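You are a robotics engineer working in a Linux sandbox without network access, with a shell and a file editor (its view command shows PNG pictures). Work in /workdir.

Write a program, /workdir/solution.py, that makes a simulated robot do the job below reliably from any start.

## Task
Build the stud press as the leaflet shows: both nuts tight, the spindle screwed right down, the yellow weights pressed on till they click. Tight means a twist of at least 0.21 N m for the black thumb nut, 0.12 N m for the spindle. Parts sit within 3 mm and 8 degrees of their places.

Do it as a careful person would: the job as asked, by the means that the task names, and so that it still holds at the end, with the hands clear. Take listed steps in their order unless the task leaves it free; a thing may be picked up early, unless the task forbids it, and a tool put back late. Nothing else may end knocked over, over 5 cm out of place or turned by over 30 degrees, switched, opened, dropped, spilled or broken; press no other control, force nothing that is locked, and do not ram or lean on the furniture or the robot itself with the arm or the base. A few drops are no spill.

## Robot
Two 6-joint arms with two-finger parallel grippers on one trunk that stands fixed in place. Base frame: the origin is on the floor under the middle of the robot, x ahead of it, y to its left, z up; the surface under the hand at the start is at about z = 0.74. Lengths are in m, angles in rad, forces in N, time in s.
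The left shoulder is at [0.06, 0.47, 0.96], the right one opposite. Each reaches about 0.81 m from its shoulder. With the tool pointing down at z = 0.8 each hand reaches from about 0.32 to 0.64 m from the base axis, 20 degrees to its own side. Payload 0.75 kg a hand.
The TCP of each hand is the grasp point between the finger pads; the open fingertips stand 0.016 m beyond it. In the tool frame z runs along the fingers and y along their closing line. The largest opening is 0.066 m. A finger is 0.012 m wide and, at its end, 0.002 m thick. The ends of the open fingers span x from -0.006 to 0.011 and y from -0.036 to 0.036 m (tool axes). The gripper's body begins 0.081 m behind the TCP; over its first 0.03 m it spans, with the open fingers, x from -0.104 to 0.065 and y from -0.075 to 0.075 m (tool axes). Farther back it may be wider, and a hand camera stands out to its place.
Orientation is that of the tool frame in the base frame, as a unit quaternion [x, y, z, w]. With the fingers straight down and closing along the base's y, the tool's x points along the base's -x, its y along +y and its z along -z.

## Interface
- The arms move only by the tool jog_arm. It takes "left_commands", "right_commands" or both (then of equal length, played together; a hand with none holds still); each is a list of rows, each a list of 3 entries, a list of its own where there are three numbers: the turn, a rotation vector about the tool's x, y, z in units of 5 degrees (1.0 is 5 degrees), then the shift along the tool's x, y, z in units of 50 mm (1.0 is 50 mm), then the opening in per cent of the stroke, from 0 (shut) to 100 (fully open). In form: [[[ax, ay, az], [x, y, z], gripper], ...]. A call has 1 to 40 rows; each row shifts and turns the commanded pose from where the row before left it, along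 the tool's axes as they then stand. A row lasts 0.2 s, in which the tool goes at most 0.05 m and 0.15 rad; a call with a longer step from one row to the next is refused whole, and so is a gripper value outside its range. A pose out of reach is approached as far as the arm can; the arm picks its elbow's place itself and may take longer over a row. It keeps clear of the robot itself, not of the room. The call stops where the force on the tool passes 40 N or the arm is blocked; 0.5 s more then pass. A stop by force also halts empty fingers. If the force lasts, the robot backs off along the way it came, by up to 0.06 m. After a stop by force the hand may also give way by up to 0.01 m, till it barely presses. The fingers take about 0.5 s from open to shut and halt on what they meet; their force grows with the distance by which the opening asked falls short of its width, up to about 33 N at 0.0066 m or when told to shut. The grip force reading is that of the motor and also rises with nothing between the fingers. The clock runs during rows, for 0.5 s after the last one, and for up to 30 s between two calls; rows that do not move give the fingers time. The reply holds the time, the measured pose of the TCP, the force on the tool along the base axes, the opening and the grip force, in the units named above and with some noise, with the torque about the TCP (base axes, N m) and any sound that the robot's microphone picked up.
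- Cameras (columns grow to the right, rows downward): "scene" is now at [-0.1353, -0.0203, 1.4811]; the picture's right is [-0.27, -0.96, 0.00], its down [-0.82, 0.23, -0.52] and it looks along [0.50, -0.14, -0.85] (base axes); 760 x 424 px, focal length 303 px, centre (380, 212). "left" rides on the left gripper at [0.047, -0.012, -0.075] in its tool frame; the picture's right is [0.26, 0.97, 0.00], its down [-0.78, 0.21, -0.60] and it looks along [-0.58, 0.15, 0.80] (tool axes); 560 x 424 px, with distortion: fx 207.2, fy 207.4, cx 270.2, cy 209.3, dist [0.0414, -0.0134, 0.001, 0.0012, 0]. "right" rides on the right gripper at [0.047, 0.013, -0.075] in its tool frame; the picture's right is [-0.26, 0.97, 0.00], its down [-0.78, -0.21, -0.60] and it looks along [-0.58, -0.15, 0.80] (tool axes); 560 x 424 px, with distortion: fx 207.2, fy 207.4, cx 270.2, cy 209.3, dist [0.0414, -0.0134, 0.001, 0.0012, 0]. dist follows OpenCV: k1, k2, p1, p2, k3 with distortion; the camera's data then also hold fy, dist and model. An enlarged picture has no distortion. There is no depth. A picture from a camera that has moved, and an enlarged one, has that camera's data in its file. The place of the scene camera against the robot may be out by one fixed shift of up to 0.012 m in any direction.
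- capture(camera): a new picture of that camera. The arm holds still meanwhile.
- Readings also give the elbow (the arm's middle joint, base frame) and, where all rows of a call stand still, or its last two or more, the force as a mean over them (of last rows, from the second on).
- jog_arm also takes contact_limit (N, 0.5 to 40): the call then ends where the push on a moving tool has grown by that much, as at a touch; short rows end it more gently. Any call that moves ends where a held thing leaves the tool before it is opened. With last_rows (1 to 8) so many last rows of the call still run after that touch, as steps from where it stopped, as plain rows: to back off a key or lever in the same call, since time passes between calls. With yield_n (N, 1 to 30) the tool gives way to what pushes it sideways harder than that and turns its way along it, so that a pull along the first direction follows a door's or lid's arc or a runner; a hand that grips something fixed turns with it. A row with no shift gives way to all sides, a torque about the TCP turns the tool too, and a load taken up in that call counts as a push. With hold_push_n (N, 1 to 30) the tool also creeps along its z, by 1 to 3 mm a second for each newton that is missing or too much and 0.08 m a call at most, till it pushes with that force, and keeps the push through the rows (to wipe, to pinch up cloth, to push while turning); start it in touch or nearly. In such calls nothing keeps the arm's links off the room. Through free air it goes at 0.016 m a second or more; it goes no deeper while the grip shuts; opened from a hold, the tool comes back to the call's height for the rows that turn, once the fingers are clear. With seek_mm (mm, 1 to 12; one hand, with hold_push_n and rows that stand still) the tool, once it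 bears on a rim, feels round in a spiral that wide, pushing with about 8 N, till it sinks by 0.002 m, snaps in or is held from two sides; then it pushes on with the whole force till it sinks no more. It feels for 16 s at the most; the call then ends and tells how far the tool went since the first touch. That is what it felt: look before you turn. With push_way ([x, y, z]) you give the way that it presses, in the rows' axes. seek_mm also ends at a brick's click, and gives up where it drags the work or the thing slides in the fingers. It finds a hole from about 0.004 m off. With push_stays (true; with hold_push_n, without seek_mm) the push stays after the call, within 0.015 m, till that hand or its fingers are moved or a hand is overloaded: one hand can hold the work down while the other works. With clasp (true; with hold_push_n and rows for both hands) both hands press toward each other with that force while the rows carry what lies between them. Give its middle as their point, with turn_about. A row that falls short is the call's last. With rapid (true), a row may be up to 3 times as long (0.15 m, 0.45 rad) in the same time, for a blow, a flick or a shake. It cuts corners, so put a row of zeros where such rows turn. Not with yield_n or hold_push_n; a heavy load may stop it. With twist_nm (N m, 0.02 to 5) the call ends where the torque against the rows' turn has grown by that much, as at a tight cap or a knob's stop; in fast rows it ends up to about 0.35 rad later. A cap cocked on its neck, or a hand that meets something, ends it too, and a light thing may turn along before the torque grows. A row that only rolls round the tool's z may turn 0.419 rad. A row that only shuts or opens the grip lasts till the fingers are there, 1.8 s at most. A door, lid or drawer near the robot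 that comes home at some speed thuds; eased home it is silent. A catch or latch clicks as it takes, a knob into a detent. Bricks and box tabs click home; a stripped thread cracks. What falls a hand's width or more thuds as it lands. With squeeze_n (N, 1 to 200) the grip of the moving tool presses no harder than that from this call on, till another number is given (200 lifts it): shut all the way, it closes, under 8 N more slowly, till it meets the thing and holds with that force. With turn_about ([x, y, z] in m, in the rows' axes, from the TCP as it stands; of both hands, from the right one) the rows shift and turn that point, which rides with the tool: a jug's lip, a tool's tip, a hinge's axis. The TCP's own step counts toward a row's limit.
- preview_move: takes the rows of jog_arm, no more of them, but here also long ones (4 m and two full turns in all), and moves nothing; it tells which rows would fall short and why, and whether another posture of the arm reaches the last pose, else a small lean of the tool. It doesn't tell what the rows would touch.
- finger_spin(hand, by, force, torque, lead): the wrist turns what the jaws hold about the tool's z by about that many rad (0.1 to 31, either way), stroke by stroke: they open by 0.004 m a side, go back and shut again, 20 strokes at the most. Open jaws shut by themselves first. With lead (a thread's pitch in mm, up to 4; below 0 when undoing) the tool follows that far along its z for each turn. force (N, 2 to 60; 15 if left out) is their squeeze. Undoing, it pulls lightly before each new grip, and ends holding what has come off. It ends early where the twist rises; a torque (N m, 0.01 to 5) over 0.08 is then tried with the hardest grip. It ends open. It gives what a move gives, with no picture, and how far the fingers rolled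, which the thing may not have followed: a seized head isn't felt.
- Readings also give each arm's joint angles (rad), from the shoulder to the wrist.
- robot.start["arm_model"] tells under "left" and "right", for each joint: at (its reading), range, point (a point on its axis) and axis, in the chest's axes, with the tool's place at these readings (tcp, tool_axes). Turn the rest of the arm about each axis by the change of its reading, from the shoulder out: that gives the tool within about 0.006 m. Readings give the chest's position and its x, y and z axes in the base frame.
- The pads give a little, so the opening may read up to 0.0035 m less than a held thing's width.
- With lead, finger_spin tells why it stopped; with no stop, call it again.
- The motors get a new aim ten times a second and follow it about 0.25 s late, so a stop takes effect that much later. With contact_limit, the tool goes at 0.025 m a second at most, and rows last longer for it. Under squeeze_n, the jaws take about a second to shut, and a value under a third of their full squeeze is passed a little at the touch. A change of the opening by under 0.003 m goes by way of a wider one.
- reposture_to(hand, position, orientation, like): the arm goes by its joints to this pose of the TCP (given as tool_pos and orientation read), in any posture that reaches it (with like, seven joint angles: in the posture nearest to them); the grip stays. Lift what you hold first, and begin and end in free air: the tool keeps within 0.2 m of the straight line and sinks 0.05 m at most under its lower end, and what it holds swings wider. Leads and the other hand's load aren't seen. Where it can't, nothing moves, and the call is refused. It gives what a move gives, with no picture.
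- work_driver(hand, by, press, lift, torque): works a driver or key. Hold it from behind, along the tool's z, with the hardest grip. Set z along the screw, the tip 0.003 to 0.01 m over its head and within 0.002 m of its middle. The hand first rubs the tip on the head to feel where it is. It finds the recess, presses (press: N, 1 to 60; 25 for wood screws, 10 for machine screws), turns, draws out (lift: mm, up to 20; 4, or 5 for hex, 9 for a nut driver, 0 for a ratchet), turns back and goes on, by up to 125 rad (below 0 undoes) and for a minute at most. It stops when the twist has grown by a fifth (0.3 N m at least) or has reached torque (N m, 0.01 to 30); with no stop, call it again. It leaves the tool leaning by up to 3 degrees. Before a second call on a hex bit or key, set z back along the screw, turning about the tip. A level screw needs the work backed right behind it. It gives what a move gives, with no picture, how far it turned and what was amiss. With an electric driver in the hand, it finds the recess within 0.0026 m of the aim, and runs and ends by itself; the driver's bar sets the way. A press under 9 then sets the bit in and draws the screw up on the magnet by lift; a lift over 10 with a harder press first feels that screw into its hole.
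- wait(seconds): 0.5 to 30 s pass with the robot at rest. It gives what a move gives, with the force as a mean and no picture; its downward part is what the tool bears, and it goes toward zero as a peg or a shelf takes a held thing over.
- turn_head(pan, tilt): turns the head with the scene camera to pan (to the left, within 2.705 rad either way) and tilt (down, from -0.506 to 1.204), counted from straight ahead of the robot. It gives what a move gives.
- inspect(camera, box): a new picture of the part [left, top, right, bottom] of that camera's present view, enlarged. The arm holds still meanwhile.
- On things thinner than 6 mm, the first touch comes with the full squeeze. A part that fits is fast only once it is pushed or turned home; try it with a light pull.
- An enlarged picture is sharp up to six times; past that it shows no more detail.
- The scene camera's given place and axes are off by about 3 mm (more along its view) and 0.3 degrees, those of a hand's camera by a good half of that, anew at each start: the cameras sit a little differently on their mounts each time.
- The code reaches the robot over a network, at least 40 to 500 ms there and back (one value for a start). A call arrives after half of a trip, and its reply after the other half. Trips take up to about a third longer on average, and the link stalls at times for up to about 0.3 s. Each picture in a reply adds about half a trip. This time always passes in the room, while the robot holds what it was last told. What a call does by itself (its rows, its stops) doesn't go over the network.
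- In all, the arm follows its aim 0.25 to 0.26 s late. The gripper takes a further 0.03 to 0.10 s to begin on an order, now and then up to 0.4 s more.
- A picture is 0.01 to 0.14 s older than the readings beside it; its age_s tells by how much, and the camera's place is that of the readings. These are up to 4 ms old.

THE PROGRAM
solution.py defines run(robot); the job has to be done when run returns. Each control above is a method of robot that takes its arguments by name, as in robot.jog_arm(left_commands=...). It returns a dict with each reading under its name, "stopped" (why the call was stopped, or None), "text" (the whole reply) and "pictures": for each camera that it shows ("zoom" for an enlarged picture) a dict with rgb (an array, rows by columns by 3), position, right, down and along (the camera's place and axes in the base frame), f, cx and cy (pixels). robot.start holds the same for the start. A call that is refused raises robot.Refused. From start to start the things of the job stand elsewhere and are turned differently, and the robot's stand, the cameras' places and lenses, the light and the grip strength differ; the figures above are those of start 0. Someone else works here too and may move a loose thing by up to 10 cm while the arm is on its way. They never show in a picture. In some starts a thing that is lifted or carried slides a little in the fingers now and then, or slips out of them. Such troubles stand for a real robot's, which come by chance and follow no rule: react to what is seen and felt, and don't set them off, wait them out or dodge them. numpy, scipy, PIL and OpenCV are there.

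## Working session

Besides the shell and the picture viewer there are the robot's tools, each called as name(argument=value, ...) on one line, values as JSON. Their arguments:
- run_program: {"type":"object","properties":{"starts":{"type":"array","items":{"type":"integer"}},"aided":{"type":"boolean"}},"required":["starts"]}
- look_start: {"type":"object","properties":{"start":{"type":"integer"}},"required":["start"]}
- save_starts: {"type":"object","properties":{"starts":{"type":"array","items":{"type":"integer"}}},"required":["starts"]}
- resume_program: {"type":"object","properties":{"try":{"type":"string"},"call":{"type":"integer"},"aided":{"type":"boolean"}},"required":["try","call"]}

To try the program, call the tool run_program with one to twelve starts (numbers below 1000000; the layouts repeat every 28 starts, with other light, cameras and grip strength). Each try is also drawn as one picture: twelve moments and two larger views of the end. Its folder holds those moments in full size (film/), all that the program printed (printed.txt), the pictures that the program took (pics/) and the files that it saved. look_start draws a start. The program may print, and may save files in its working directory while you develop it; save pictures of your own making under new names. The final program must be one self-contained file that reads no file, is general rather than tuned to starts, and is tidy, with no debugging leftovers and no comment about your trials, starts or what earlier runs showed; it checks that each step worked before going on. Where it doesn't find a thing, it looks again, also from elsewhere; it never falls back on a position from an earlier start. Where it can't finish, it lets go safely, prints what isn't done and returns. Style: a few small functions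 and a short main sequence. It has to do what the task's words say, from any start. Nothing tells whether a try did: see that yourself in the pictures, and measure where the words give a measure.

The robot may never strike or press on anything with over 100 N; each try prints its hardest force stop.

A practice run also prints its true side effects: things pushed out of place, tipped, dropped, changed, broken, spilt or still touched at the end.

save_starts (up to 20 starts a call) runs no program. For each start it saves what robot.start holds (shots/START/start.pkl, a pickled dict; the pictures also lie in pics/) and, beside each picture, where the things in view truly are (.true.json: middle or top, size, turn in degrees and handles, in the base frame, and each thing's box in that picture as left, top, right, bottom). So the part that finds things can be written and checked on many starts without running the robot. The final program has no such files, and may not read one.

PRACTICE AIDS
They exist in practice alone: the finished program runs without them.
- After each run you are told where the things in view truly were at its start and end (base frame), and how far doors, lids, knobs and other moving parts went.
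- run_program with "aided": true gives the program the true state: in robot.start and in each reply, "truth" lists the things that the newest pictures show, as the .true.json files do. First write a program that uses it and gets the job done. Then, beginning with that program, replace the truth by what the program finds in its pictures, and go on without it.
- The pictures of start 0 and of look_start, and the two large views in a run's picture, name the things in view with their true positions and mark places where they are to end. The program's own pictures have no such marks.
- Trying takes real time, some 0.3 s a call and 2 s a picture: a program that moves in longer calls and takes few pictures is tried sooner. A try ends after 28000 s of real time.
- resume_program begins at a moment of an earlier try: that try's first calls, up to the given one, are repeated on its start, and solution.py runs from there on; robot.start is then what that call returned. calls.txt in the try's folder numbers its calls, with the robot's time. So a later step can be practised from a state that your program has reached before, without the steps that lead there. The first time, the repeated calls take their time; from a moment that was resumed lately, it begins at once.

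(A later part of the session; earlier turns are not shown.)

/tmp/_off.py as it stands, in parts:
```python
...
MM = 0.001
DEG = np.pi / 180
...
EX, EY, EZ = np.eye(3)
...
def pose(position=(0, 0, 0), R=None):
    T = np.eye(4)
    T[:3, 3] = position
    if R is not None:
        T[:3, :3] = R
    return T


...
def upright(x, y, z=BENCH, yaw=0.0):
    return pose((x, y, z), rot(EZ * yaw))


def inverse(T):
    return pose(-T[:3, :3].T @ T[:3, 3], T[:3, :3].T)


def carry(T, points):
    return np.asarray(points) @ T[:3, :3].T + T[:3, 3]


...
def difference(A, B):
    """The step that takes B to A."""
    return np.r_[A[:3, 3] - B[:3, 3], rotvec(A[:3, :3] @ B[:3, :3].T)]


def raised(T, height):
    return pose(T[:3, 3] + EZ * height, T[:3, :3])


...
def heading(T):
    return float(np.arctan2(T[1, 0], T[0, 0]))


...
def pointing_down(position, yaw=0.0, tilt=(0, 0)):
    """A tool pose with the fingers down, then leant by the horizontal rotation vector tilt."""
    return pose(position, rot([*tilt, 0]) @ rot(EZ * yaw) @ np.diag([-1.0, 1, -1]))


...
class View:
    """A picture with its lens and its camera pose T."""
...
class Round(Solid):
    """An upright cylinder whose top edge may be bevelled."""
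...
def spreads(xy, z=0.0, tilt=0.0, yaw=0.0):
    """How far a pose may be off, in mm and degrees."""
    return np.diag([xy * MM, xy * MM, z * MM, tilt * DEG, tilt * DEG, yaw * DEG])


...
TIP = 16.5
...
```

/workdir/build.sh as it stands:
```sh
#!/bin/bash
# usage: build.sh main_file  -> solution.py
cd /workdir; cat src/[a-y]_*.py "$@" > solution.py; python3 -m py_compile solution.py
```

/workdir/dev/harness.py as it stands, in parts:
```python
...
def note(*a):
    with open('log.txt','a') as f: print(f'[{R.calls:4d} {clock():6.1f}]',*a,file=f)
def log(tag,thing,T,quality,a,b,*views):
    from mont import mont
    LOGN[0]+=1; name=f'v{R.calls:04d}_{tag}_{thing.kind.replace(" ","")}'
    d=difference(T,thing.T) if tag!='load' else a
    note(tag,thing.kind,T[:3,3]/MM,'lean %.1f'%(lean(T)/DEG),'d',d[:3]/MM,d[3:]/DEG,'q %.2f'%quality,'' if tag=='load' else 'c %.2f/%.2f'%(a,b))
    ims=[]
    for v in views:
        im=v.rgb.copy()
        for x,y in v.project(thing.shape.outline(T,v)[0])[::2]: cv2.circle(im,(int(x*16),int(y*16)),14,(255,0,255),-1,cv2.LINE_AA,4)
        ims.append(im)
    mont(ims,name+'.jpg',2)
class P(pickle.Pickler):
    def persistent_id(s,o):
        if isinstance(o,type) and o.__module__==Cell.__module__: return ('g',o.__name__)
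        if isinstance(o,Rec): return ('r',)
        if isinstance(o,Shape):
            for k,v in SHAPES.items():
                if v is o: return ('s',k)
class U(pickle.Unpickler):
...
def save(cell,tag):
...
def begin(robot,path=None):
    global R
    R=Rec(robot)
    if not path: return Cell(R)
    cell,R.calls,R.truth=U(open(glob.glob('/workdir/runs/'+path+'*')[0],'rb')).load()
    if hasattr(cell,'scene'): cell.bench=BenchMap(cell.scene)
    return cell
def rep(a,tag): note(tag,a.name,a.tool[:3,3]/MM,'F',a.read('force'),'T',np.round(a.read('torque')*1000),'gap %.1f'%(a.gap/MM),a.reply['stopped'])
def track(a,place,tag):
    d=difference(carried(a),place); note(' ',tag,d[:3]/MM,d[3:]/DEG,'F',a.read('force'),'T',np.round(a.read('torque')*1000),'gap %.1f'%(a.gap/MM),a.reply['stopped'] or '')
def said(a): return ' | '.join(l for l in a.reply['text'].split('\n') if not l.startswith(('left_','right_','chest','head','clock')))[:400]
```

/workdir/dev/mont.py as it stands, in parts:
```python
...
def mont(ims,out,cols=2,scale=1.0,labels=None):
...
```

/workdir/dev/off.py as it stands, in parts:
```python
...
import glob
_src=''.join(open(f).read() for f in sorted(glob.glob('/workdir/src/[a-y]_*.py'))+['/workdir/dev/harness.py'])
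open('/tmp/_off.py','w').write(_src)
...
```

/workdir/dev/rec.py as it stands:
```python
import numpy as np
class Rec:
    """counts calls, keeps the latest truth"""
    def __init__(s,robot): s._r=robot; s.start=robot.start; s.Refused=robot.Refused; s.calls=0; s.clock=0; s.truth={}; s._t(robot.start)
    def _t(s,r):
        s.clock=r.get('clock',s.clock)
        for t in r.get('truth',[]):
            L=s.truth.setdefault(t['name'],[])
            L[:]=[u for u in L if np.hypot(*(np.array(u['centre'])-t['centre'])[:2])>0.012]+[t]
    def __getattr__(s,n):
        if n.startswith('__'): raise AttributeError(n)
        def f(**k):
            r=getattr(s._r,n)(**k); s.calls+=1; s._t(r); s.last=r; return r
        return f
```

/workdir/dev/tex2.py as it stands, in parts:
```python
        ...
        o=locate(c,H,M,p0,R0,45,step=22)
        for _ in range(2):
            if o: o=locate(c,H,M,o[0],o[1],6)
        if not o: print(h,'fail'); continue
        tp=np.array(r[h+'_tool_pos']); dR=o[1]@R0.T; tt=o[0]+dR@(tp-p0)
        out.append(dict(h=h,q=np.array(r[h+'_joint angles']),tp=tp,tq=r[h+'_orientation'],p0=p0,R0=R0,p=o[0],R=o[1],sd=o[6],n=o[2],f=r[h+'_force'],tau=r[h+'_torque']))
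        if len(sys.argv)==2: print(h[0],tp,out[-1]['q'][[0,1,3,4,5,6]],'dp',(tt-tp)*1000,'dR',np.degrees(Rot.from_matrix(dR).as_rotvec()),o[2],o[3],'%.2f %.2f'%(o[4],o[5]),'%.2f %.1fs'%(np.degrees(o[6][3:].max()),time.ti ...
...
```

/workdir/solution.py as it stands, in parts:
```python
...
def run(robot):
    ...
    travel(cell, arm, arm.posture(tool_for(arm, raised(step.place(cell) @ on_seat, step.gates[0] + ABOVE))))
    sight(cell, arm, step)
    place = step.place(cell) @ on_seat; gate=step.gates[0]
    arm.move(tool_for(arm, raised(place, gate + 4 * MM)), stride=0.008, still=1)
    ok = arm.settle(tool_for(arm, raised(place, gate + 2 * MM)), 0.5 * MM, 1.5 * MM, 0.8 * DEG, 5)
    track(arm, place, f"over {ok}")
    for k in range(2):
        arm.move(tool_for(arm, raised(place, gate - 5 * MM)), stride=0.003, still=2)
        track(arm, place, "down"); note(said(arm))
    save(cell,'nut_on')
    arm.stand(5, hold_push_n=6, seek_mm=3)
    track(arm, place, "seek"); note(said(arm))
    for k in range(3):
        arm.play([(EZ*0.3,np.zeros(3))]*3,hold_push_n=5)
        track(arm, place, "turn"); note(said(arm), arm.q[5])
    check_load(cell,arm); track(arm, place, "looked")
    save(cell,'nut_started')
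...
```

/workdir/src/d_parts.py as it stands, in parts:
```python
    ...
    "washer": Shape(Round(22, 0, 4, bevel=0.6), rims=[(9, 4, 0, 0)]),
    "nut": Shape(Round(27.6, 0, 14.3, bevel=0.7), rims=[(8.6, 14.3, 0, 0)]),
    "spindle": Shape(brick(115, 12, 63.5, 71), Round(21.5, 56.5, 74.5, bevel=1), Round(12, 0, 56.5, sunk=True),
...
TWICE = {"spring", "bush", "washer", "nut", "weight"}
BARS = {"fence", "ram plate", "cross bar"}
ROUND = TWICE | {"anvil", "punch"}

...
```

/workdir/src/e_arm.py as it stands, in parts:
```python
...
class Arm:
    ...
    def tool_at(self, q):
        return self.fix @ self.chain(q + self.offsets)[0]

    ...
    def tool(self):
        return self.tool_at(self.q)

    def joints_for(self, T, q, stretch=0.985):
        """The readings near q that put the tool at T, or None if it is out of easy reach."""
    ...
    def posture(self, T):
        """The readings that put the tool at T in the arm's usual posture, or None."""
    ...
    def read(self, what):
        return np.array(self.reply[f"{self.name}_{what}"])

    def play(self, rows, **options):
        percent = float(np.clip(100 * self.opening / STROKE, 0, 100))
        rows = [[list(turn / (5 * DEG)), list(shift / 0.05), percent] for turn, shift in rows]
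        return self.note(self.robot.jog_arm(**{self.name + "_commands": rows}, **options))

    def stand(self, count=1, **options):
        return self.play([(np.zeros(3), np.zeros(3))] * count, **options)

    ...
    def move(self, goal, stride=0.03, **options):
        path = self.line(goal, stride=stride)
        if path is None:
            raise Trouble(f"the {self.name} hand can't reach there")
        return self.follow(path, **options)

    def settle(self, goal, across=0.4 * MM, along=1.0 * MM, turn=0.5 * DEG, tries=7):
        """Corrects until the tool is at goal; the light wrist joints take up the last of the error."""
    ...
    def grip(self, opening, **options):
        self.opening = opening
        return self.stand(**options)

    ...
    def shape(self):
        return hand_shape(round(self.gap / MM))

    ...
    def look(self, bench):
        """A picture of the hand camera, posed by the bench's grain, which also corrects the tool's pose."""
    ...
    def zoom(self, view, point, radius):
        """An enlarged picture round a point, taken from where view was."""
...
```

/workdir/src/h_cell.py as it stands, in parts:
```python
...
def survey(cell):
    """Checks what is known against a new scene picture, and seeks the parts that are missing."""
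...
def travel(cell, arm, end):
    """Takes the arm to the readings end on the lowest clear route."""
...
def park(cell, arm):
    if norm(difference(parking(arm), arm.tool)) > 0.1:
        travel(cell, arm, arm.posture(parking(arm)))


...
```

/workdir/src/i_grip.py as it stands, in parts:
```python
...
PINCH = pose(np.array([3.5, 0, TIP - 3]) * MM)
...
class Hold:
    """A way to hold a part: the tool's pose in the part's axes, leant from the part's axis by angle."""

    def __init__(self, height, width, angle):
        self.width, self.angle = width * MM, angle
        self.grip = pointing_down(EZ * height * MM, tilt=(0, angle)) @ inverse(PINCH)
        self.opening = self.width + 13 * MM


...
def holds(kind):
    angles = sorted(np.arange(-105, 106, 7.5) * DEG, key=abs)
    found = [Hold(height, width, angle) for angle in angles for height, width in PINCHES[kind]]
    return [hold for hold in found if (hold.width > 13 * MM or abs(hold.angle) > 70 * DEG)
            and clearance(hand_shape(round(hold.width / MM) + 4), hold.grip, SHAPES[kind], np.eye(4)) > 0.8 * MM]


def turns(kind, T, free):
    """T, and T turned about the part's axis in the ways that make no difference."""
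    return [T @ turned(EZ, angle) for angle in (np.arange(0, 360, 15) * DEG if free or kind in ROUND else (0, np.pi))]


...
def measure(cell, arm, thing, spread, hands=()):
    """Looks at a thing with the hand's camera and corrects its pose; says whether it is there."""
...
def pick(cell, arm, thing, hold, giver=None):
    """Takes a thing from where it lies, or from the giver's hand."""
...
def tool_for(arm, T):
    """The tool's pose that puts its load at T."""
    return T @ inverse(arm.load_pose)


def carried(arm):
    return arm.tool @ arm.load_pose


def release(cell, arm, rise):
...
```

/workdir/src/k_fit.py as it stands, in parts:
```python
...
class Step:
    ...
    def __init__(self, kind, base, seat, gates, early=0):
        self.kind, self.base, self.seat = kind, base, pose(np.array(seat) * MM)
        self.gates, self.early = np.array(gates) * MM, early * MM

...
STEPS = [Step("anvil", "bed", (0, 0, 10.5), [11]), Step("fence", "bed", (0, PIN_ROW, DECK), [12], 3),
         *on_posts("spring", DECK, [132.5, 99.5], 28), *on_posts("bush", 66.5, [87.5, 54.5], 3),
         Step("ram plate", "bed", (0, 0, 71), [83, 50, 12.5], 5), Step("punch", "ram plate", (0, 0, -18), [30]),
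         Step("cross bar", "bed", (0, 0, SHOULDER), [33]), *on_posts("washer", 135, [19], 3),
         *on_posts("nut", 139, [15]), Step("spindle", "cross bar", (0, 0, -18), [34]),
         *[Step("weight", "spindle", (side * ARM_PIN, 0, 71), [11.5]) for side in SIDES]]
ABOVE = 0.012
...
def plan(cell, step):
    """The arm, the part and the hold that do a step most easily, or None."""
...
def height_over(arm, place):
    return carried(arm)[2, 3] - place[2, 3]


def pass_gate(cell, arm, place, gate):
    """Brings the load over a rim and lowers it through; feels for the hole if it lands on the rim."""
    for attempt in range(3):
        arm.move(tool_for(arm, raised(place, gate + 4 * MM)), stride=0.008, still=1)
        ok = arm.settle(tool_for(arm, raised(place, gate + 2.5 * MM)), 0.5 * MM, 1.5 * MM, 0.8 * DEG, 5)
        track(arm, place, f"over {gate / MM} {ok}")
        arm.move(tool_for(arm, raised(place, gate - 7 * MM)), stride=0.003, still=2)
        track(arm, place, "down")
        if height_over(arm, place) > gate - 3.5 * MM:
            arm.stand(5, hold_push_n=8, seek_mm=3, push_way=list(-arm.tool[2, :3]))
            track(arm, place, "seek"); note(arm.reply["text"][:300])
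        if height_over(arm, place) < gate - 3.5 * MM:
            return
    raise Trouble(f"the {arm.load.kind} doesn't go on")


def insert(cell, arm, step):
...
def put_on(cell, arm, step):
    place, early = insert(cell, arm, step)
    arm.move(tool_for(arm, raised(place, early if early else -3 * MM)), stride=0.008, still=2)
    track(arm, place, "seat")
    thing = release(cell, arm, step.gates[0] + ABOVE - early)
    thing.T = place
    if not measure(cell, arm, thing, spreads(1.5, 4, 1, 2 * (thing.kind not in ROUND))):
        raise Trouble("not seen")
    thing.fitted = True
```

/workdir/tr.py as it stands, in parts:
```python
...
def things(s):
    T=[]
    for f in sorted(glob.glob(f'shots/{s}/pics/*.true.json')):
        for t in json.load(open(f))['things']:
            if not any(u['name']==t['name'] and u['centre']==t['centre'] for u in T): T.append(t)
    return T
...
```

View /workdir/pics/m.png

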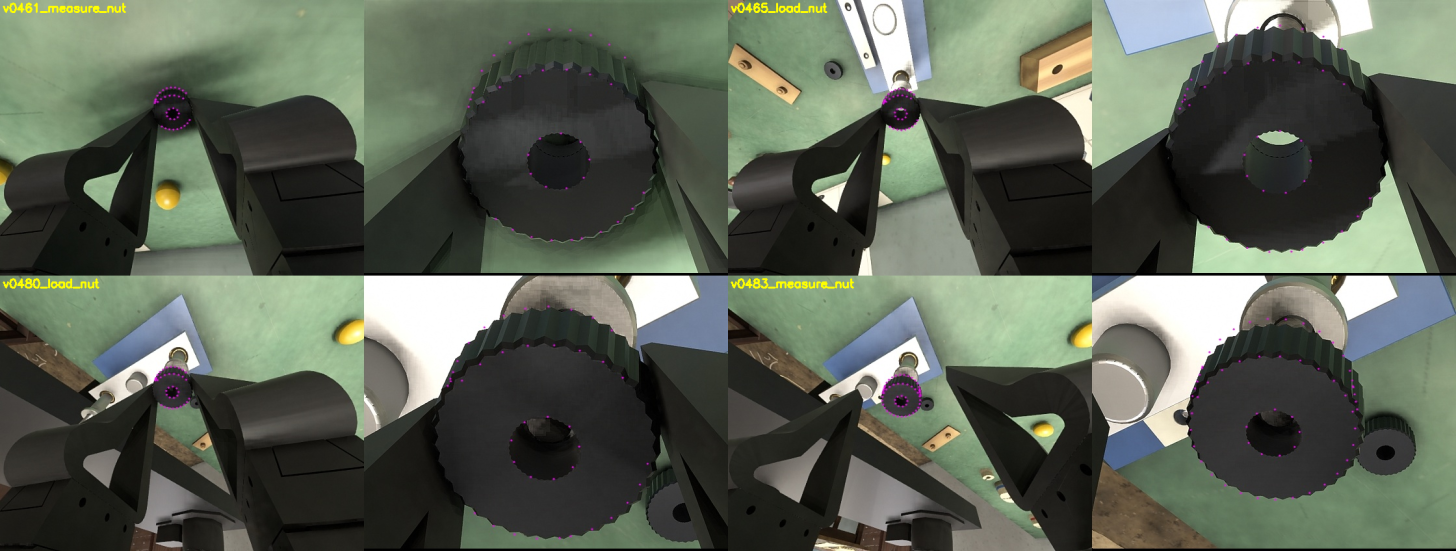

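```bash
cd /workdir && df -h . | tail -1; du -sh runs; python3 - <<'E'
def sub(f,a,b):
    s=open(f).read(); assert a in s,(f,a); open(f,'w').write(s.replace(a,b))
sub('dev/harness.py','''    mont(ims,name+'.jpg',2)
''','''    mont(ims,name+'.jpg',2)
    pickle.dump(dict(kind=thing.kind,T0=thing.T,T=T,views=[packed(v) for v in views]),open(name+'.pkl','wb'))
def packed(v): return dict(T=v.T,focal=v.focal,centre=v.centre,dist=v.dist,size=v.size,bench_tone=v.bench_tone,rgb=cv2.imencode('.jpg',v.rgb,[1,96])[1],blocked=cv2.imencode('.png',v.blocked)[1])
def unpacked(d):
    v=View.__new__(View); v.__dict__.update(d); v.rgb=cv2.imdecode(d['rgb'],1); v.blocked=cv2.imdecode(d['blocked'],0); return v
def logged(path):
    d=pickle.load(open(glob.glob('/workdir/runs/'+path+'*.pkl')[0],'rb')); d['views']=[unpacked(v) for v in d['views']]; return d
''')
sub('src/i_grip.py','''    def __init__(self, height, width, angle):
        self.width, self.angle = width * MM, angle
        self.grip = pointing_down(EZ * height * MM, tilt=(0, angle)) @ inverse(PINCH)
''','''    def __init__(self, height, width, angle, centred=False):
        self.width, self.angle = width * MM, angle
        self.grip = pointing_down(EZ * height * MM, tilt=(0, angle)) @ inverse(PINCH) @ pose(EX * PINCH[0, 3] * centred)
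''')
sub('src/i_grip.py','''Hold(height, width, angle) for angle''','''Hold(height, width, angle, kind in THREADED and not angle) for angle''')
sub('src/d_parts.py','''ROUND = TWICE''','''THREADED = {"nut", "spindle"}
ROUND = TWICE''')
sub('src/i_grip.py','np.arange(-105, 106, 7.5) * DEG','np.arange(-14, 15) * 7.5 * DEG')
sub('src/d_parts.py','Round(27.6, 0, 14.3, bevel=0.7)','Round(27.6, 0, 14.3, bevel=0.7, sunk=True)')
sub('src/k_fit.py','''        arm.move(tool_for(arm, raised(place, gate - 7 * MM)), stride=0.003, still=2)
        track(arm, place, "down")
''','''        for _ in range(2):
            if height_over(arm, place) > gate - 3.5 * MM:
                arm.move(tool_for(arm, raised(place, gate - 8 * MM)), stride=0.003, still=2)
                track(arm, place, "down")
''')
sub('src/k_fit.py','''; note(arm.reply["text"][:300])''','''; note(said(arm))''')
sub('src/k_fit.py','''        pass_gate(cell, arm, place, gate)
''','''        if height_over(arm, place) > gate - 3.5 * MM:
            pass_gate(cell, arm, place, gate)
''')
E
cat > dev/x8.py <<'E'
def roll(arm,by,**o):
    n=int(abs(by)/0.35)+1
    return arm.play([(EZ*by/n,np.zeros(3))]*n,**o)
def run(robot):
    cell=begin(robot,'016_start13/state_0088')
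    cell.things.remove(cell.bed); survey(cell)
    for k in (8,9):
        step=STEPS[k]; arm,thing,hold=plan(cell,step); pick(cell,arm,thing,hold); put_on(cell,arm,step)
    save(cell,'washer')
    step=STEPS[11]
    arm,thing,hold=plan(cell,step)
    pick(cell,arm,thing,hold)
    place,_=insert(cell,arm,step)
    for k in range(2):
        arm.move(tool_for(arm, raised(place, 0)), stride=0.003, still=2)
        track(arm, place, "down"); note(said(arm))
    save(cell,'nut_on')
    for k in range(7):
        roll(arm,2.85-arm.q[5],twist_nm=0.25,**(dict(hold_push_n=4) if k==0 else {}))
        track(arm, place, "turn"); note(said(arm), arm.q[5])
        stop=arm.reply['stopped']
        thing.T=carried(arm)
        arm.grip(0.04); arm.stand(1)
        measure(cell,arm,thing,spreads(1,4,1,0)); note('nut height',(thing.T[2,3]-place[2,3])/MM)
        if stop: break
        roll(arm,-2.85-arm.q[5])
        arm.look(cell.bench)
        goal=pose(thing.T[:3,3])@hold.grip; goal=pointing_down(goal[:3,3],heading(arm.tool)+np.pi)
        arm.settle(goal,1*MM,1.5*MM,1*DEG,3)
        arm.grip(0); arm.stand(2); arm.load_pose=inverse(arm.tool)@thing.T
        track(arm, place, "regrip")
    save(cell,'nut')
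E
./build.sh dev/harness.py dev/x8.py
```

```text
/dev/vda        252G  2.8G   79G   4% /
1.3G	runs
```

resume_program(try="016_start13", call=88)

```text
start 13: the program ran to its end; ended at 389 s after 168 calls; force stops 0; side effects: press nut1 is still touched; picture: runs/019_start13/film.png
truly, at the start (base frame, m): press bed middle [0.397, 0.015, 0.817], turned 113.0 degrees; black anvil die middle [0.487, 0.193, 0.783], turned -90.0 degrees; white fence bar middle [0.273, 0.095, 0.748], turned 98.0 degrees; ram plate middle [0.312, 0.439, 0.746], turned -6.0 degrees; steel punch die middle [0.43, 0.234, 0.751], turned -88.0 degrees; blue cross bar middle [0.35, 0.286, 0.748], turned -89.0 degrees; red rubber spring middle [0.401, -0.257, 0.762], turned -158.0 degrees; brass guide bush middle [0.321, -0.296, 0.748], turned -115.0 degrees; thick washer middle [0.251, -0.238, 0.755], turned -77.0 degrees; red rubber spring middle [0.425, -0.197, 0.762], turned 113.0 degrees; brass guide bush middle [0.515, -0.233, 0.748], turned 81.0 degrees; thick washer middle [0.305, -0.225, 0.755], turned -77.0 degrees; black thumb nut middle [0.323, -0.12, 0.747], turned -137.0 degrees; black thumb nut middle [0.444, -0.13, 0.747], turned 48.0 degrees; spindle middle [0.487, 0.333, 0.787], turned 0.0 degrees; yellow fly weight middle [0.463, -0.319, 0.753], turned -62.0 degrees
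truly, at the end (base frame, m): press bed middle [0.317, -0.01, 0.817], turned 165.0 degrees; black anvil die middle [0.487, 0.193, 0.783], turned -90.0 degrees; white fence bar middle [0.285, 0.144, 0.748], turned -180.0 degrees; ram plate middle [0.312, 0.439, 0.746], turned -6.0 degrees; steel punch die middle [0.43, 0.234, 0.751], turned -88.0 degrees; blue cross bar middle [0.318, -0.005, 0.87], turned 165.0 degrees; red rubber spring middle [0.401, -0.257, 0.762], turned -158.0 degrees; brass guide bush middle [0.321, -0.296, 0.748], turned -115.0 degrees; thick washer middle [0.249, -0.239, 0.755], turned -77.0 degrees; red rubber spring middle [0.425, -0.197, 0.762], turned 113.0 degrees; brass guide bush middle [0.515, -0.233, 0.748], turned 81.0 degrees; thick washer middle [0.375, -0.019, 0.878], turned -120.0 degrees; black thumb nut middle [0.323, -0.12, 0.747], turned -137.0 degrees; black thumb nut middle [0.374, -0.019, 0.887], turned 149.0 degrees; spindle middle [0.487, 0.333, 0.787], turned 0.0 degrees; yellow fly weight middle [0.463, -0.319, 0.753], turned -62.0 degrees
```

```bash
cd /workdir && cut -c1-330 runs/019_start13/log.txt; cat runs/019_start13/printed.txt | tail
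```

```text
[  97  161.1] measure cross bar [343.92 284.03 740.  ] lean 0.0 d [ 0.23 -0.24  0.  ] [0.   0.   0.19] q 0.56 c 0.73/0.86
[ 100  163.9] measure cross bar [343.86 284.14 740.  ] lean 0.0 d [-0.06  0.11  0.  ] [ 0.    0.   -0.07] q 0.53 c 0.67/0.82
[ 106  169.8] measure cross bar [343.68 283.82 739.63] lean 0.6 d [-0.18 -0.32 -0.37] [ 0.06  0.6  -0.05] q 0.59 c 0.66/0.80
[ 110  178.2] load cross bar [310.55  -3.11 899.04] lean 1.5 d [-0.52  0.21  1.05] [ 0.09 -0.99  0.22] q 0.55 
[ 111  178.2] base bed [311.02  -4.47 740.  ] lean 0.0 d [-0.07 -0.3   0.  ] [0.   0.   0.17] q 0.54 c 0.00/0.00
[ 115  184.0]   over 33.0 True [ 0.2  -0.57 34.46] [-0.45  0.16  0.23] F [ 0.2  0.3 -5.5] T [ 40. -10. -30.] gap 31.8 
[ 116  186.1]   down [ 1.13 -0.62 29.74] [-0.53 -0.32 -0.25] F [ 0.2 -0.9 -2.3] T [40. 50. 60.] gap 31.8 
[ 117  187.6]   down [ 0.86 -0.46 27.53] [-0.35 -0.21  0.31] F [-1.   2.6 -4.7] T [ 10. -50. -70.] gap 31.8 
[ 118  189.6]   seat [ 0.82 -0.15 -0.22] [-0.25 -0.21 -0.01] F [ 0.5 -0.3  5.7] T [180. 220.  40.] gap 31.8 
[ 123  193.4] measure cross bar [310.89  -4.98 860.73] lean 0.6 d [-0.13 -0.51 -0.27] [ 0.18  0.54 -0.4 ] q 0.52 c 0.25/0.44
[ 127  210.5] measure washer [ 298.29 -226.    753.  ] lean 0.0 d [0.54 0.2  0.  ] [0. 0. 0.] q 0.52 c 0.69/0.69
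[ 130  213.3] measure washer [ 298.3  -226.08  753.  ] lean 0.0 d [ 0.01 -0.08  0.  ] [0. 0. 0.] q 0.56 c 0.44/0.44
[ 134  216.6] measure washer [ 298.35 -226.25  752.63] lean 1.1 d [ 0.05 -0.16 -0.37] [ 0.3  -1.05 -0.  ] q 0.64 c 0.44/0.44
[ 138  223.5] load washer [366.39 -20.96 900.93] lean 0.2 d [-0.46 -0.07  0.89] [-0.21 -0.29  0.  ] q 0.54 
[ 139  223.5] base bed [311.5   -3.79 740.  ] lean 0.0 d [0.48 0.68 0.  ] [ 0.    0.   -0.14] q 0.56 c 0.00/0.00
[ 145  231.0]   over 19.0 False [-0.48  0.46 20.43] [ 0.1   0.2  -0.27] F [-1.7 -0.6 -1.6] T [-30. -40.  30.] gap 20.7 
[ 146  233.0]   down [-0.09 -1.32  9.76] [-0.08  0.15  0.2 ] F [-0.2  1.2  0.9] T [ 90. -10.   0.] gap 20.7 
[ 147  234.4]   seat [ 1.43 -0.46  5.01] [-0.12 -0.3  -0.28] F [0.7 1.  1.3] T [ 0. 60. 40.] gap 20.7 
[ 152  237.9] measure washer [368.39 -17.87 875.26] lean 0.2 d [ 0.56 -0.24  0.26] [-0.13 -0.17  0.  ] q 0.63 c 0.75/0.75
[ 152  237.9] saved washer
[ 155  245.3] measure nut [ 437.47 -131.59  740.  ] lean 0.0 d [0.9  0.24 0.  ] [0. 0. 0.] q 0.54 c 0.80/1.00
[ 158  248.0] measure nut [ 436.95 -131.59  740.  ] lean 0.0 d [-0.52 -0.    0.  ] [0. 0. 0.] q 0.52 c 0.88/1.00
[ 164  253.3] measure nut [ 437.21 -129.94  739.92] lean 0.5 d [ 0.26  1.65 -0.08] [0.47 0.08 0.  ] q 0.60 c 0.88/0.95
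[ 168  259.8] load nut [367.36 -17.51 908.32] lean 0.5 d [-0.04  0.09 -0.24] [ 0.01 -0.44 -0.03] q 0.56 
[ 169  259.8] base bed [311.49  -3.85 740.  ] lean 0.0 d [-0.01 -0.06  0.  ] [0.   0.   0.03] q 0.56 c 0.00/0.00
[ 175  267.8]   over 15.0 False [-1.4  -0.85 15.98] [-0.2   0.41  0.05] F [-1.7 -2.6 -0.7] T [-70.   0. -20.] gap 26.0 
[ 176  269.7]   down [ 0.03 -0.11  8.47] [-0.19 -0.18  0.11] F [-1.7 -2.4  5.7] T [-80. 110. -10.] gap 26.0 
[ 177  271.5]   down [0.25 0.25 8.16] [ 0.51 -0.27  0.16] F [-2.7 -2.3 14.3] T [-270.  110.  -30.] gap 26.0 
[ 177  271.5] right joints allow a turn about the tool's z of: [1.396, -4.538]
[ 178  273.3]   down [0.31 0.17 5.19] [ 0.4  -0.22  0.16] F [-5.3 -8.1 14.3] T [-130.   90.    0.] gap 26.0 
[ 178  273.3] right joints allow a turn about the tool's z of: [1.396, -4.538]
[ 178  273.3] saved nut_on
[ 179  274.9]   turn [ 0.08 -1.29  4.94] [ -0.69  -0.59 -75.67] F [-4.3 -6.6  5.2] T [60. 30. 30.] gap 26.0 
[ 179  274.9] right joints allow a turn about the tool's z of: [0.175, -5.76] 2.8447446703494847
[ 183  277.1] measure nut [367.9  -18.02 887.13] lean 0.4 d [0.   0.92 3.19] [0.47 0.06 0.  ] q 0.63 c 0.44/0.44
[ 183  277.1] nut height 8.12698164041148
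[ 189  287.3]   regrip [ 0.08 -0.37  8.13] [ -0.33  -0.23 -75.67] F [1.7 2.6 0.8] T [  0. 110.  50.] gap 26.6 
[ 190  291.6]   turn [ 0.2  -1.96  7.29] [ -0.8    0.02 -42.08] F [-0.4 -1.4 -0.2] T [160. 130.  40.] gap 26.6 
[ 190  291.6] right joints allow a turn about the tool's z of: [0.175, -5.76] 2.8408048056694937
[ 194  293.8] measure nut [367.99 -20.36 885.9 ] lean 0.3 d [-0.03 -0.74 -0.39] [ 0.52 -0.16 -0.  ] q 0.65 c 0.51/0.51
[ 194  293.8] nut height 6.895505972956961
[ 201  305.1]   regrip [ 0.17 -2.7   6.9 ] [ -0.25   0.06 -42.08] F [-2.4 -2.8 -1.4] T [ 20. -50.  40.] gap 26.6 
[ 202  309.2]   turn [ 0.19 -2.51  5.72] [-0.59 -0.38 -7.25] F [-0.8 -0.8 -0.6] T [-20.  80.  30.] gap 26.6 
[ 202  309.2] right joints allow a turn about the tool's z of: [0.175, -5.76] 2.8421011539739243
[ 206  311.6] measure nut [368.1  -20.38 885.02] lean 0.5 d [ 0.08 -0.22  0.3 ] [0.2  0.52 0.  ] q 0.65 c 0.59/0.59
[ 206  311.6] nut height 6.01784905599001
[ 213  322.7]   regrip [ 0.28 -2.73  6.02] [-0.43  0.16 -7.25] F [3.2 5.2 0.1] T [-70. -30. -50.] gap 26.7 
[ 214  327.0]   turn [ 0.33 -2.69  4.83] [-0.43 -0.25 26.82] F [ 2.2  4.3 -1.6] T [  90. -100.   80.] gap 26.7 
[ 214  327.0] right joints allow a turn about the tool's z of: [0.175, -5.76] 2.838737783791844
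[ 218  329.2] measure nut [368.15 -20.53 883.83] lean 0.3 d [-0.01 -0.18  0.01] [ 0.13  0.08 -0.  ] q 0.64 c 0.66/0.66
[ 218  329.2] nut height 4.834709126096848
[ 224  339.6]   regrip [ 0.33 -2.87  4.83] [-0.28 -0.2  26.82] F [-3.7 -3.6  0.5] T [100.  70.  10.] gap 27.2 
[ 225  343.9]   turn [ 0.65 -2.21  3.95] [-0.25 -0.08 61.08] F [-1.3 -1.  -0.9] T [-30. -50.  60.] gap 27.2 
[ 225  343.9] right joints allow a turn about the tool's z of: [0.175, -5.76] 2.8377427817573464
[ 229  346.1] measure nut [368.1  -20.53 882.79] lean 0.1 d [-0.38 -0.67 -0.16] [ 0.07  0.17 -0.  ] q 0.63 c 0.54/0.56
[ 229  346.1] nut height 3.7891287530154028
[ 234  355.4]   regrip [ 0.27 -2.88  3.79] [-0.09  0.03 61.08] F [-0.3  2.2  5.3] T [ 20. 190. -70.] gap 27.2 
[ 235  359.6]   turn [ 0.48 -2.43  2.91] [-0.23 -0.02 95.75] F [0.1 1.4 0.6] T [-50. 170.  40.] gap 26.9 
[ 235  359.6] right joints allow a turn about the tool's z of: [0.175, -5.76] 2.8308034354619775
[ 239  361.8] measure nut [368.05 -20.47 881.51] lean 0.1 d [-0.26 -0.38 -0.4 ] [0.13 0.08 0.  ] q 0.64 c 0.46/0.49
[ 239  361.8] nut height 2.512029708518382
[ 245  371.8]   regrip [ 0.22 -2.82  2.51] [-0.07 -0.07 95.75] F [ 0.1 -0.5 -0.1] T [170.  70. -10.] gap 26.6 
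[ 246  376.2]   turn [ 0.19 -2.2   1.8 ] [  0.01   0.27 130.63] F [2.5 4.3 0.6] T [-10.  90.  80.] gap 26.5 
[ 246  376.2] right joints allow a turn about the tool's z of: [0.175, -5.76] 2.844892435802046
[ 250  378.4] measure nut [368.06 -20.36 880.52] lean 0.3 d [ 0.05 -0.5  -0.27] [ 0.39  0.14 -0.  ] q 0.62 c 0.41/0.44
[ 250  378.4] nut height 1.5232368543515173
[ 256  388.7]   regrip [ 0.23 -2.71  1.52] [  0.37  -0.1  130.63] F [-3.5 -6.4 -0.1] T [210.  10.  70.] gap 26.2 
[ 256  388.7] saved nut
```

```bash
cd /workdir && cat > dev/x9.py <<'E'
def roll(arm,by,rate=0.35,**o):
    n=int(abs(by)/rate)+1
    return arm.play([(EZ*by/n,np.zeros(3))]*n,**o)
def run(robot):
    cell=begin(robot,'019_start13/state_0256')
    arm=cell.arms[1]; thing=arm.load; hold=arm.hold; place=STEPS[11].place(cell); arm.stand(1)
    note(arm.reply['text'])
    for k in range(3):
        arm.grip(0.04); arm.stand(1)
        measure(cell,arm,thing,spreads(2,4,1,0)); note('nut height',(thing.T[2,3]-place[2,3])/MM)
        roll(arm,-2.85-arm.q[5])
        arm.look(cell.bench)
        goal=pose(thing.T[:3,3])@hold.grip; goal=pointing_down(goal[:3,3],heading(arm.tool)+np.pi)
        arm.settle(goal,1*MM,1.5*MM,1*DEG,3)
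        arm.grip(0); arm.stand(2); arm.load_pose=inverse(arm.tool)@thing.T
        roll(arm,2.85-arm.q[5],0.2,twist_nm=0.12)
        track(arm, place, "turn"); note(said(arm), arm.q[5], arm.read('grasp_force'))
        thing.T=carried(arm)
        if arm.reply['stopped']: break
    for k in range(14):
        if arm.q[5]>2.9: break
        arm.play([(EZ*0.03,np.zeros(3))]*2+[(np.zeros(3),np.zeros(3))]*3)
        track(arm, place, "more"); note(said(arm), arm.q[5], [ (k,v) for k,v in arm.reply.items() if k.startswith('right_mean')])
        v=arm.look(cell.bench); z=arm.zoom(v,thing.middle,0.015); cv2.imwrite(f'n{k:02d}.jpg',z.rgb[...,::-1])
E
./build.sh dev/harness.py dev/x9.py
```

```text
(no output)
```

resume_program(try="019_start13", call=256)

```text
start 13: the program ran to its end; ended at 468 s after 66 calls; force stops 0; side effects: press bed is still touched; picture: runs/020_start13/film.png
truly, at the start (base frame, m): press bed middle [0.397, 0.015, 0.817], turned 113.0 degrees; black anvil die middle [0.487, 0.193, 0.783], turned -90.0 degrees; white fence bar middle [0.273, 0.095, 0.748], turned 98.0 degrees; ram plate middle [0.312, 0.439, 0.746], turned -6.0 degrees; steel punch die middle [0.43, 0.234, 0.751], turned -88.0 degrees; blue cross bar middle [0.35, 0.286, 0.748], turned -89.0 degrees; red rubber spring middle [0.401, -0.257, 0.762], turned -158.0 degrees; brass guide bush middle [0.321, -0.296, 0.748], turned -115.0 degrees; thick washer middle [0.251, -0.238, 0.755], turned -77.0 degrees; red rubber spring middle [0.425, -0.197, 0.762], turned 113.0 degrees; brass guide bush middle [0.515, -0.233, 0.748], turned 81.0 degrees; thick washer middle [0.305, -0.225, 0.755], turned -77.0 degrees; black thumb nut middle [0.323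, -0.12, 0.747], turned -137.0 degrees; black thumb nut middle [0.444, -0.13, 0.747], turned 48.0 degrees; spindle middle [0.487, 0.333, 0.787], turned 0.0 degrees; yellow fly weight middle [0.463, -0.319, 0.753], turned -62.0 degrees
truly, at the end (base frame, m): press bed middle [0.316, -0.008, 0.817], turned 166.0 degrees; black anvil die middle [0.487, 0.193, 0.783], turned -90.0 degrees; white fence bar middle [0.285, 0.144, 0.748], turned -180.0 degrees; ram plate middle [0.312, 0.439, 0.746], turned -6.0 degrees; steel punch die middle [0.43, 0.234, 0.751], turned -88.0 degrees; blue cross bar middle [0.312, -0.016, 0.863], turned 151.0 degrees; red rubber spring middle [0.401, -0.257, 0.762], turned -158.0 degrees; brass guide bush middle [0.321, -0.296, 0.748], turned -115.0 degrees; thick washer middle [0.25, -0.238, 0.755], turned -77.0 degrees; red rubber spring middle [0.425, -0.197, 0.762], turned 113.0 degrees; brass guide bush middle [0.515, -0.233, 0.748], turned 81.0 degrees; thick washer middle [0.373, 0.022, 0.764], turned 163.0 degrees; black thumb nut middle [0.323, -0.12, 0.747], turned -137.0 degrees; black thumb nut middle [0.422, 0.114, 0.747], turned 118.0 degrees; spindle middle [0.487, 0.333, 0.787], turned 0.0 degrees; yellow fly weight middle [0.463, -0.319, 0.753], turned -62.0 degrees
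```

```bash
cd /workdir && cut -c1-330 runs/020_start13/log.txt | grep -v '^left\|^chest\|^head'; cat runs/020_start13/printed.txt | tail
```

```text
[ 257  387.8] clock: 387.8
right_tool_pos: [0.3714, -0.0119, 0.9179]
right_orientation: [0.944, 0.33, 0.015, -0.014]
right_force: [-1.5, -2.2, 0.0]
right_mean force: [-1.34, -2.55, -0.13]
right_torque: [0.02, 0.03, 0.03]
right_finger_gap: 0.0
right_grasp_force: 17.3
right_joint angles: [0.972, 0.742, 0.0, 0.908, 0.005, 1.452, -2.843]
right_elbow: [0.1984, -0.267, 1.1409]
right joints allow a turn about the tool's z of: [5.76, -0.175]
[ 261  390.2] measure nut [368.49 -17.56 879.38] lean 0.2 d [ 0.43  2.8  -1.14] [-0.22 -0.   -0.  ] q 0.20 c 0.00/0.05
[ 261  390.2] nut height 1.5232368543515173
[ 268  408.0]   turn [ 1.75 -1.87  0.67] [ -0.31   0.33 -29.7 ] F [-2.4 -3.   0.9] T [120. -30. 120.] gap 7.7 
[ 268  408.0] right joints allow a turn about the tool's z of: [0.175, -5.76] 2.836038478763248 22.7
[ 272  410.1] measure nut [368.82 -19.75 887.48] lean 0.3 d [-0.76 -0.23  7.81] [-0.06 -0.33  0.  ] q 0.20 c 0.00/0.29
[ 272  410.1] nut height 0.6700989460256546
[ 280  428.9]   turn [-8.69  2.71  0.01] [ -0.28   0.63 106.  ] F [0.6 2.  1.6] T [-50.  30. -20.] gap 0.1 stopped in row 21 (right hand): the held thing left the tool; the commanded pose is now the measured one
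[ 280  428.9] right joints allow a turn about the tool's z of: [1.92, -4.014] | stopped in row 21 (right hand): the held thing left the tool; the commanded pose is now the measured one 1.0729796934400466 15.4
[ 281  430.7]   more [-9.13  1.63 -0.78] [ -0.51   0.94 102.98] F [-1.4 -1.1 -0.5] T [50. 10. 20.] gap 0.1 
[ 281  430.7] right joints allow a turn about the tool's z of: [1.92, -4.189] 1.1266653150628934 [('right_mean force', [-0.38, 0.22, -0.13])]
[ 284  433.5]   more [-8.77  1.21 -0.33] [-0.46  0.94 99.96] F [-0.6  0.7 -0.4] T [-40.  20.  40.] gap 0.1 
[ 284  433.5] right joints allow a turn about the tool's z of: [1.745, -4.189] 1.1802767482754088 [('right_mean force', [-0.38, 0.25, 0.2])]
[ 287  436.4]   more [-9.05  1.51 -0.47] [-0.53  0.91 96.47] F [-0.3 -0.5  0. ] T [-40. -10.  10.] gap 0.1 
[ 287  436.4] right joints allow a turn about the tool's z of: [1.745, -4.189] 1.2412974641553984 [('right_mean force', [-0.26, 0.5, -0.08])]
[ 290  439.1]   more [-8.8   1.85 -0.27] [-0.57  0.84 92.91] F [0.3 0.5 1.1] T [-20.   0.  40.] gap 0.1 
[ 290  439.1] right joints allow a turn about the tool's z of: [1.745, -4.363] 1.3043695470179395 [('right_mean force', [-0.13, 0.54, 0.05])]
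[ 293  441.9]   more [-9.55  1.99 -0.54] [-0.36  0.96 89.63] F [-0.8 -1.  -0.4] T [  0. -90.  30.] gap 0.1 
[ 293  441.9] right joints allow a turn about the tool's z of: [1.571, -4.363] 1.360956426043541 [('right_mean force', [-0.75, -0.46, -0.23])]
[ 296  444.6]   more [-8.6   2.35 -0.59] [-0.43  0.81 86.12] F [0.7 1.2 0.3] T [ 30. -20.  40.] gap 0.1 
[ 296  444.6] right joints allow a turn about the tool's z of: [1.571, -4.363] 1.4213054906096123 [('right_mean force', [1.44, 2.19, 0.76])]
[ 299  447.4]   more [-8.57  1.55 -0.4 ] [-0.78  1.01 82.58] F [-2.  -3.9 -1. ] T [ 90. -20.  40.] gap 0.1 
[ 299  447.4] right joints allow a turn about the tool's z of: [1.571, -4.538] 1.4850507807429898 [('right_mean force', [-1.11, -1.18, -0.07])]
[ 302  450.2]   more [-8.53  1.69 -0.22] [-0.83  0.98 79.09] F [-0.2  0.1  0.1] T [-50.  70.  40.] gap 0.1 
[ 302  450.2] right joints allow a turn about the tool's z of: [1.396, -4.538] 1.5460332635487464 [('right_mean force', [-0.28, 0.03, 0.23])]
[ 305  453.0]   more [-8.39  1.91 -0.28] [-0.81  0.97 75.63] F [ 0.1 -0.1  0.3] T [-20.  50.  40.] gap 0.1 
[ 305  453.0] right joints allow a turn about the tool's z of: [1.396, -4.538] 1.6066671349867936 [('right_mean force', [-0.04, 0.62, 0.16])]
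[ 308  455.7]   more [-8.73  2.41  0.05] [-0.71  0.86 72.38] F [1.  0.8 0.5] T [-30.  80.  30.] gap 0.1 
[ 308  455.7] right joints allow a turn about the tool's z of: [1.396, -4.712] 1.6631789437036453 [('right_mean force', [0.76, 1.05, 0.11])]
[ 311  458.5]   more [-8.24  2.68 -0.2 ] [-0.7   0.76 68.82] F [1.2 2.6 2. ] T [-70.  30.  60.] gap 0.1 
[ 311  458.5] right joints allow a turn about the tool's z of: [1.222, -4.712] 1.7255202385985142 [('right_mean force', [1.18, 2.93, 2.19])]
[ 314  461.2]   more [-7.66  2.26  0.77] [-0.87  0.68 65.49] F [1.2 2.7 0.9] T [-30.   0.  10.] gap 0.1 
[ 314  461.2] right joints allow a turn about the tool's z of: [1.222, -4.712] 1.783779144743202 [('right_mean force', [0.99, 1.45, 1.38])]
[ 317  464.0]   more [-8.86  1.73  0.82] [-0.79  1.1  62.2 ] F [ 0.8  0.1 -0.3] T [-20.  50.  30.] gap 0.1 
[ 317  464.0] right joints allow a turn about the tool's z of: [1.222, -4.887] 1.839905542819715 [('right_mean force', [-1.1, -1.46, -0.01])]
[ 320  466.8]   more [-7.36  1.53  0.72] [-1.04  0.84 58.74] F [0.6 0.5 0.5] T [70. 30. 20.] gap 0.1 
[ 320  466.8] right joints allow a turn about the tool's z of: [1.047, -4.887] 1.9015020404489928 [('right_mean force', [-0.42, -0.41, -0.01])]
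```

```bash
cd /workdir
cat > src/l_screw.py <<'E'

# ---------------------------------------------------------------- screwing down and pressing on

ROLL = 2.9


def roll(arm, by, rate=0.4, **options):
    count = int(abs(by) / rate) + 1
    return arm.play([(EZ * by / count, np.zeros(3))] * count, **options)["stopped"]


def stroke_start(arm, thing, hold):
    """The readings at which the hand grips the thing with the most roll ahead of it."""
    T = upright(*thing.T[:3, 3], heading(thing.T))
    postures = [arm.posture(U @ hold.grip) for U in turns(thing.kind, T, False)]
    return min((q for q in postures if q is not None and q[5] > -ROLL), key=lambda q: q[5], default=None)


def screw(cell, arm, thing, step):
    hold = holds(thing.kind)[0]
    lift = 0.02 * (thing.kind not in ROUND)
    arm.opening = hold.opening
    travel(cell, arm, arm.joints_for(raised(arm.tool_at(stroke_start(arm, thing, hold)), 0.02), stroke_start(arm, thing, hold)))
    for stroke in range(60):
        measure(cell, arm, thing, spreads(2, 2, 2, 8 * (thing.kind not in ROUND)))
        note("height", (thing.T[2, 3] - step.place(cell)[2, 3]) / MM, heading(thing.T) / DEG)
        start = stroke_start(arm, thing, hold)
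        roll(arm, start[5] - arm.q[5])
        if arm.tool[2, 3] > arm.tool_at(start)[2, 3] + 0.005:
            arm.settle(raised(arm.tool_at(start), 0.018), 2 * MM, 4 * MM, 3 * DEG, 2)
            arm.move(arm.tool_at(start), stride=0.008)
        arm.settle(arm.tool_at(start), 1 * MM, 1.5 * MM, 1.5 * DEG, 3)
        arm.grip(0)
        arm.stand(1)
        held = inverse(arm.tool) @ thing.T
        stopped = roll(arm, (np.pi if lift else ROLL - arm.q[5]), 0.25, twist_nm=0.1, **(dict(hold_push_n=4) if stroke == 0 else {}))
        rep(arm, "turned"); note(said(arm), arm.q[5], arm.read("grasp_force"))
        if stopped:
            probe(cell, arm, thing)
        thing.T = arm.tool @ held
        arm.grip(hold.opening)
        if lift or stopped:
            arm.move(raised(arm.tool, 0.02), stride=0.01)
        if stopped:
            measure(cell, arm, thing, spreads(2, 2, 2, 30 * (thing.kind not in ROUND)))
            note("final height", (thing.T[2, 3] - step.place(cell)[2, 3]) / MM, heading(thing.T) / DEG)
            return


def press(cell, arm, thing, step):
    top = pointing_down(carry(thing.T, EZ * thing.shape.high[2]), heading(arm.tool) + np.pi) @ inverse(pose((3.5 * MM, 0, TIP * MM)))
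    arm.move(raised(top, 0.012), stride=0.01)
    arm.grip(0)
    arm.look(cell.bench)
    arm.settle(raised(top, 0.003), 0.7 * MM, 2 * MM, 1.5 * DEG, 4)
    for force in (6, 12, 18, 25):
        arm.stand(10, hold_push_n=force)
        rep(arm, f"pressed {force}"); note(said(arm), difference(arm.tool, top)[:3] / MM)
        if "click" in arm.reply["text"]:
            break
    arm.move(raised(arm.tool, 0.02), stride=0.01)
    arm.grip(0.045)
    measure(cell, arm, thing, spreads(2, 4))
    note("final height", (thing.T[2, 3] - step.place(cell)[2, 3]) / MM)
E
python3 - <<'E'
def sub(f,a,b):
    s=open(f).read(); assert a in s,(f,a); open(f,'w').write(s.replace(a,b))
sub('src/k_fit.py','''    arm.move(tool_for(arm, raised(place, early if early else -3 * MM)), stride=0.008, still=2)
    track(arm, place, "seat")
    thing = release(cell, arm, step.gates[0] + ABOVE - early)
    thing.T = place
''','''    if step.kind in ("nut", "spindle", "weight"):
        for force in (3, 6):
            arm.stand(10, hold_push_n=force, push_way=list(-arm.tool[2, :3]))
            track(arm, place, f"push {force}"); note(said(arm))
    else:
        arm.move(tool_for(arm, raised(place, early if early else -3 * MM)), stride=0.008, still=2)
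    track(arm, place, "seat"); note(said(arm))
    thing = release(cell, arm, step.gates[0] + ABOVE - height_over(arm, place))
    if step.kind not in ("nut", "spindle", "weight"):
        thing.T = place
''')
sub('src/k_fit.py','''    thing.fitted = True
''','''    thing.fitted = True
    note("height", (thing.T[2, 3] - place[2, 3]) / MM)
''')
sub('src/k_fit.py','spreads(1.5, 4, 1, 2 * (thing.kind not in ROUND))','spreads(1.5, 4, 3, 2 * (thing.kind not in ROUND))')
E
cat > dev/x10.py <<'E'
NP=[0]
def probe(cell,arm,thing):
    NP[0]+=1
    for k in range({1:16,2:8,3:16}.get(NP[0],0)):
        if arm.q[5]>2.98: break
        arm.play([(EZ*0.025,np.zeros(3))]*2+[(np.zeros(3),np.zeros(3))]*3)
        rep(arm,'more'); note('   ',said(arm)[60:], round(arm.q[5],3))
        v=arm.look(cell.bench); z=arm.zoom(v,thing.middle+EZ*0.03*(thing.kind=='spindle'),0.015); cv2.imwrite(f'n{NP[0]}_{k:02d}.jpg',z.rgb[...,::-1])
def run(robot):
    cell=begin(robot,'016_start13/state_0088')
    cell.things.remove(cell.bed); survey(cell)
    for k,step in enumerate(STEPS):
        arm,thing,hold=plan(cell,step)
        note('STEP',step.kind,arm.name,hold.angle/DEG)
        pick(cell,arm,thing,hold)
        put_on(cell,arm,step)
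        if step.kind in THREADED: screw(cell,arm,thing,step)
        if step.kind=='weight': press(cell,arm,thing,step)
        save(cell,f's{k}')
    for arm in cell.arms: park(cell,arm)
E
./build.sh dev/harness.py dev/x10.py
```

```text
(no output)
```

resume_program(try="016_start13", call=88)

```text
start 13: the program crashed; ended at 676 s after 349 calls; force stops 0; side effects: none; picture: runs/021_start13/film.png
truly, at the start (base frame, m): press bed middle [0.397, 0.015, 0.817], turned 113.0 degrees; black anvil die middle [0.487, 0.193, 0.783], turned -90.0 degrees; white fence bar middle [0.273, 0.095, 0.748], turned 98.0 degrees; ram plate middle [0.312, 0.439, 0.746], turned -6.0 degrees; steel punch die middle [0.43, 0.234, 0.751], turned -88.0 degrees; blue cross bar middle [0.35, 0.286, 0.748], turned -89.0 degrees; red rubber spring middle [0.401, -0.257, 0.762], turned -158.0 degrees; brass guide bush middle [0.321, -0.296, 0.748], turned -115.0 degrees; thick washer middle [0.251, -0.238, 0.755], turned -77.0 degrees; red rubber spring middle [0.425, -0.197, 0.762], turned 113.0 degrees; brass guide bush middle [0.515, -0.233, 0.748], turned 81.0 degrees; thick washer middle [0.305, -0.225, 0.755], turned -77.0 degrees; black thumb nut middle [0.323, -0.12, 0.747], turned -137.0 degrees; black thumb nut middle [0.444, -0.13, 0.747], turned 48.0 degrees; spindle middle [0.487, 0.333, 0.787], turned 0.0 degrees; yellow fly weight middle [0.463, -0.319, 0.753], turned -62.0 degrees
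truly, at the end (base frame, m): press bed middle [0.316, -0.008, 0.817], turned 166.0 degrees; white fence bar middle [0.307, -0.045, 0.77], turned -14.0 degrees; ram plate middle [0.317, -0.003, 0.818], turned 167.0 degrees; steel punch die middle [0.317, -0.003, 0.819], turned 101.0 degrees; blue cross bar middle [0.318, -0.002, 0.87], turned 167.0 degrees; red rubber spring middle [0.261, 0.011, 0.784], turned -22.0 degrees; thick washer middle [0.251, -0.238, 0.755], turned -76.0 degrees; thick washer middle [0.381, 0.055, 0.742], turned 121.0 degrees; black thumb nut middle [0.323, -0.12, 0.747], turned -137.0 degrees; black thumb nut middle [0.444, -0.13, 0.747], turned 48.0 degrees; spindle middle [0.487, 0.333, 0.787], turned 0.0 degrees; yellow fly weight middle [0.463, -0.319, 0.753], turned -62.0 degrees; yellow fly weight middle [0.549, -0.163, 0.753], turned 127.0 degrees; washer rest middle [0.278, -0.231, 0.748], turned -76.0 degrees; die block middle [0.486, 0.273, 0.761], turned -90.0 degrees; stud press leaflet middle [0.667, 0.254, 0.873], turned -91.0 degrees
Traceback (most recent call last):
  File "solution.py", line 1720, in run
    put_on(cell,arm,step)
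    ~~~~~~^^^^^^^^^^^^^^^
  File "solution.py", line 1578, in put_on
    raise Trouble("not seen")
<run_path>.Trouble: not seen
```

```bash
cd /workdir; sed -n '/STEP nut/,$p' runs/021_start13/log.txt | sed 's/[a-z]* joints allow a turn about the tool.s z of: \[[^]]*\]//' | cut -c1-230 ; cat runs/021_start13/printed.txt | tail
```

```text
  File "<frozen runpy>", line 203, in _run_module_as_main
  File "<frozen runpy>", line 88, in _run_code
  File "solution.py", line 1720, in run
    put_on(cell,arm,step)
    ~~~~~~^^^^^^^^^^^^^^^
  File "solution.py", line 1578, in put_on
    raise Trouble("not seen")
<run_path>.Trouble: not seen
```

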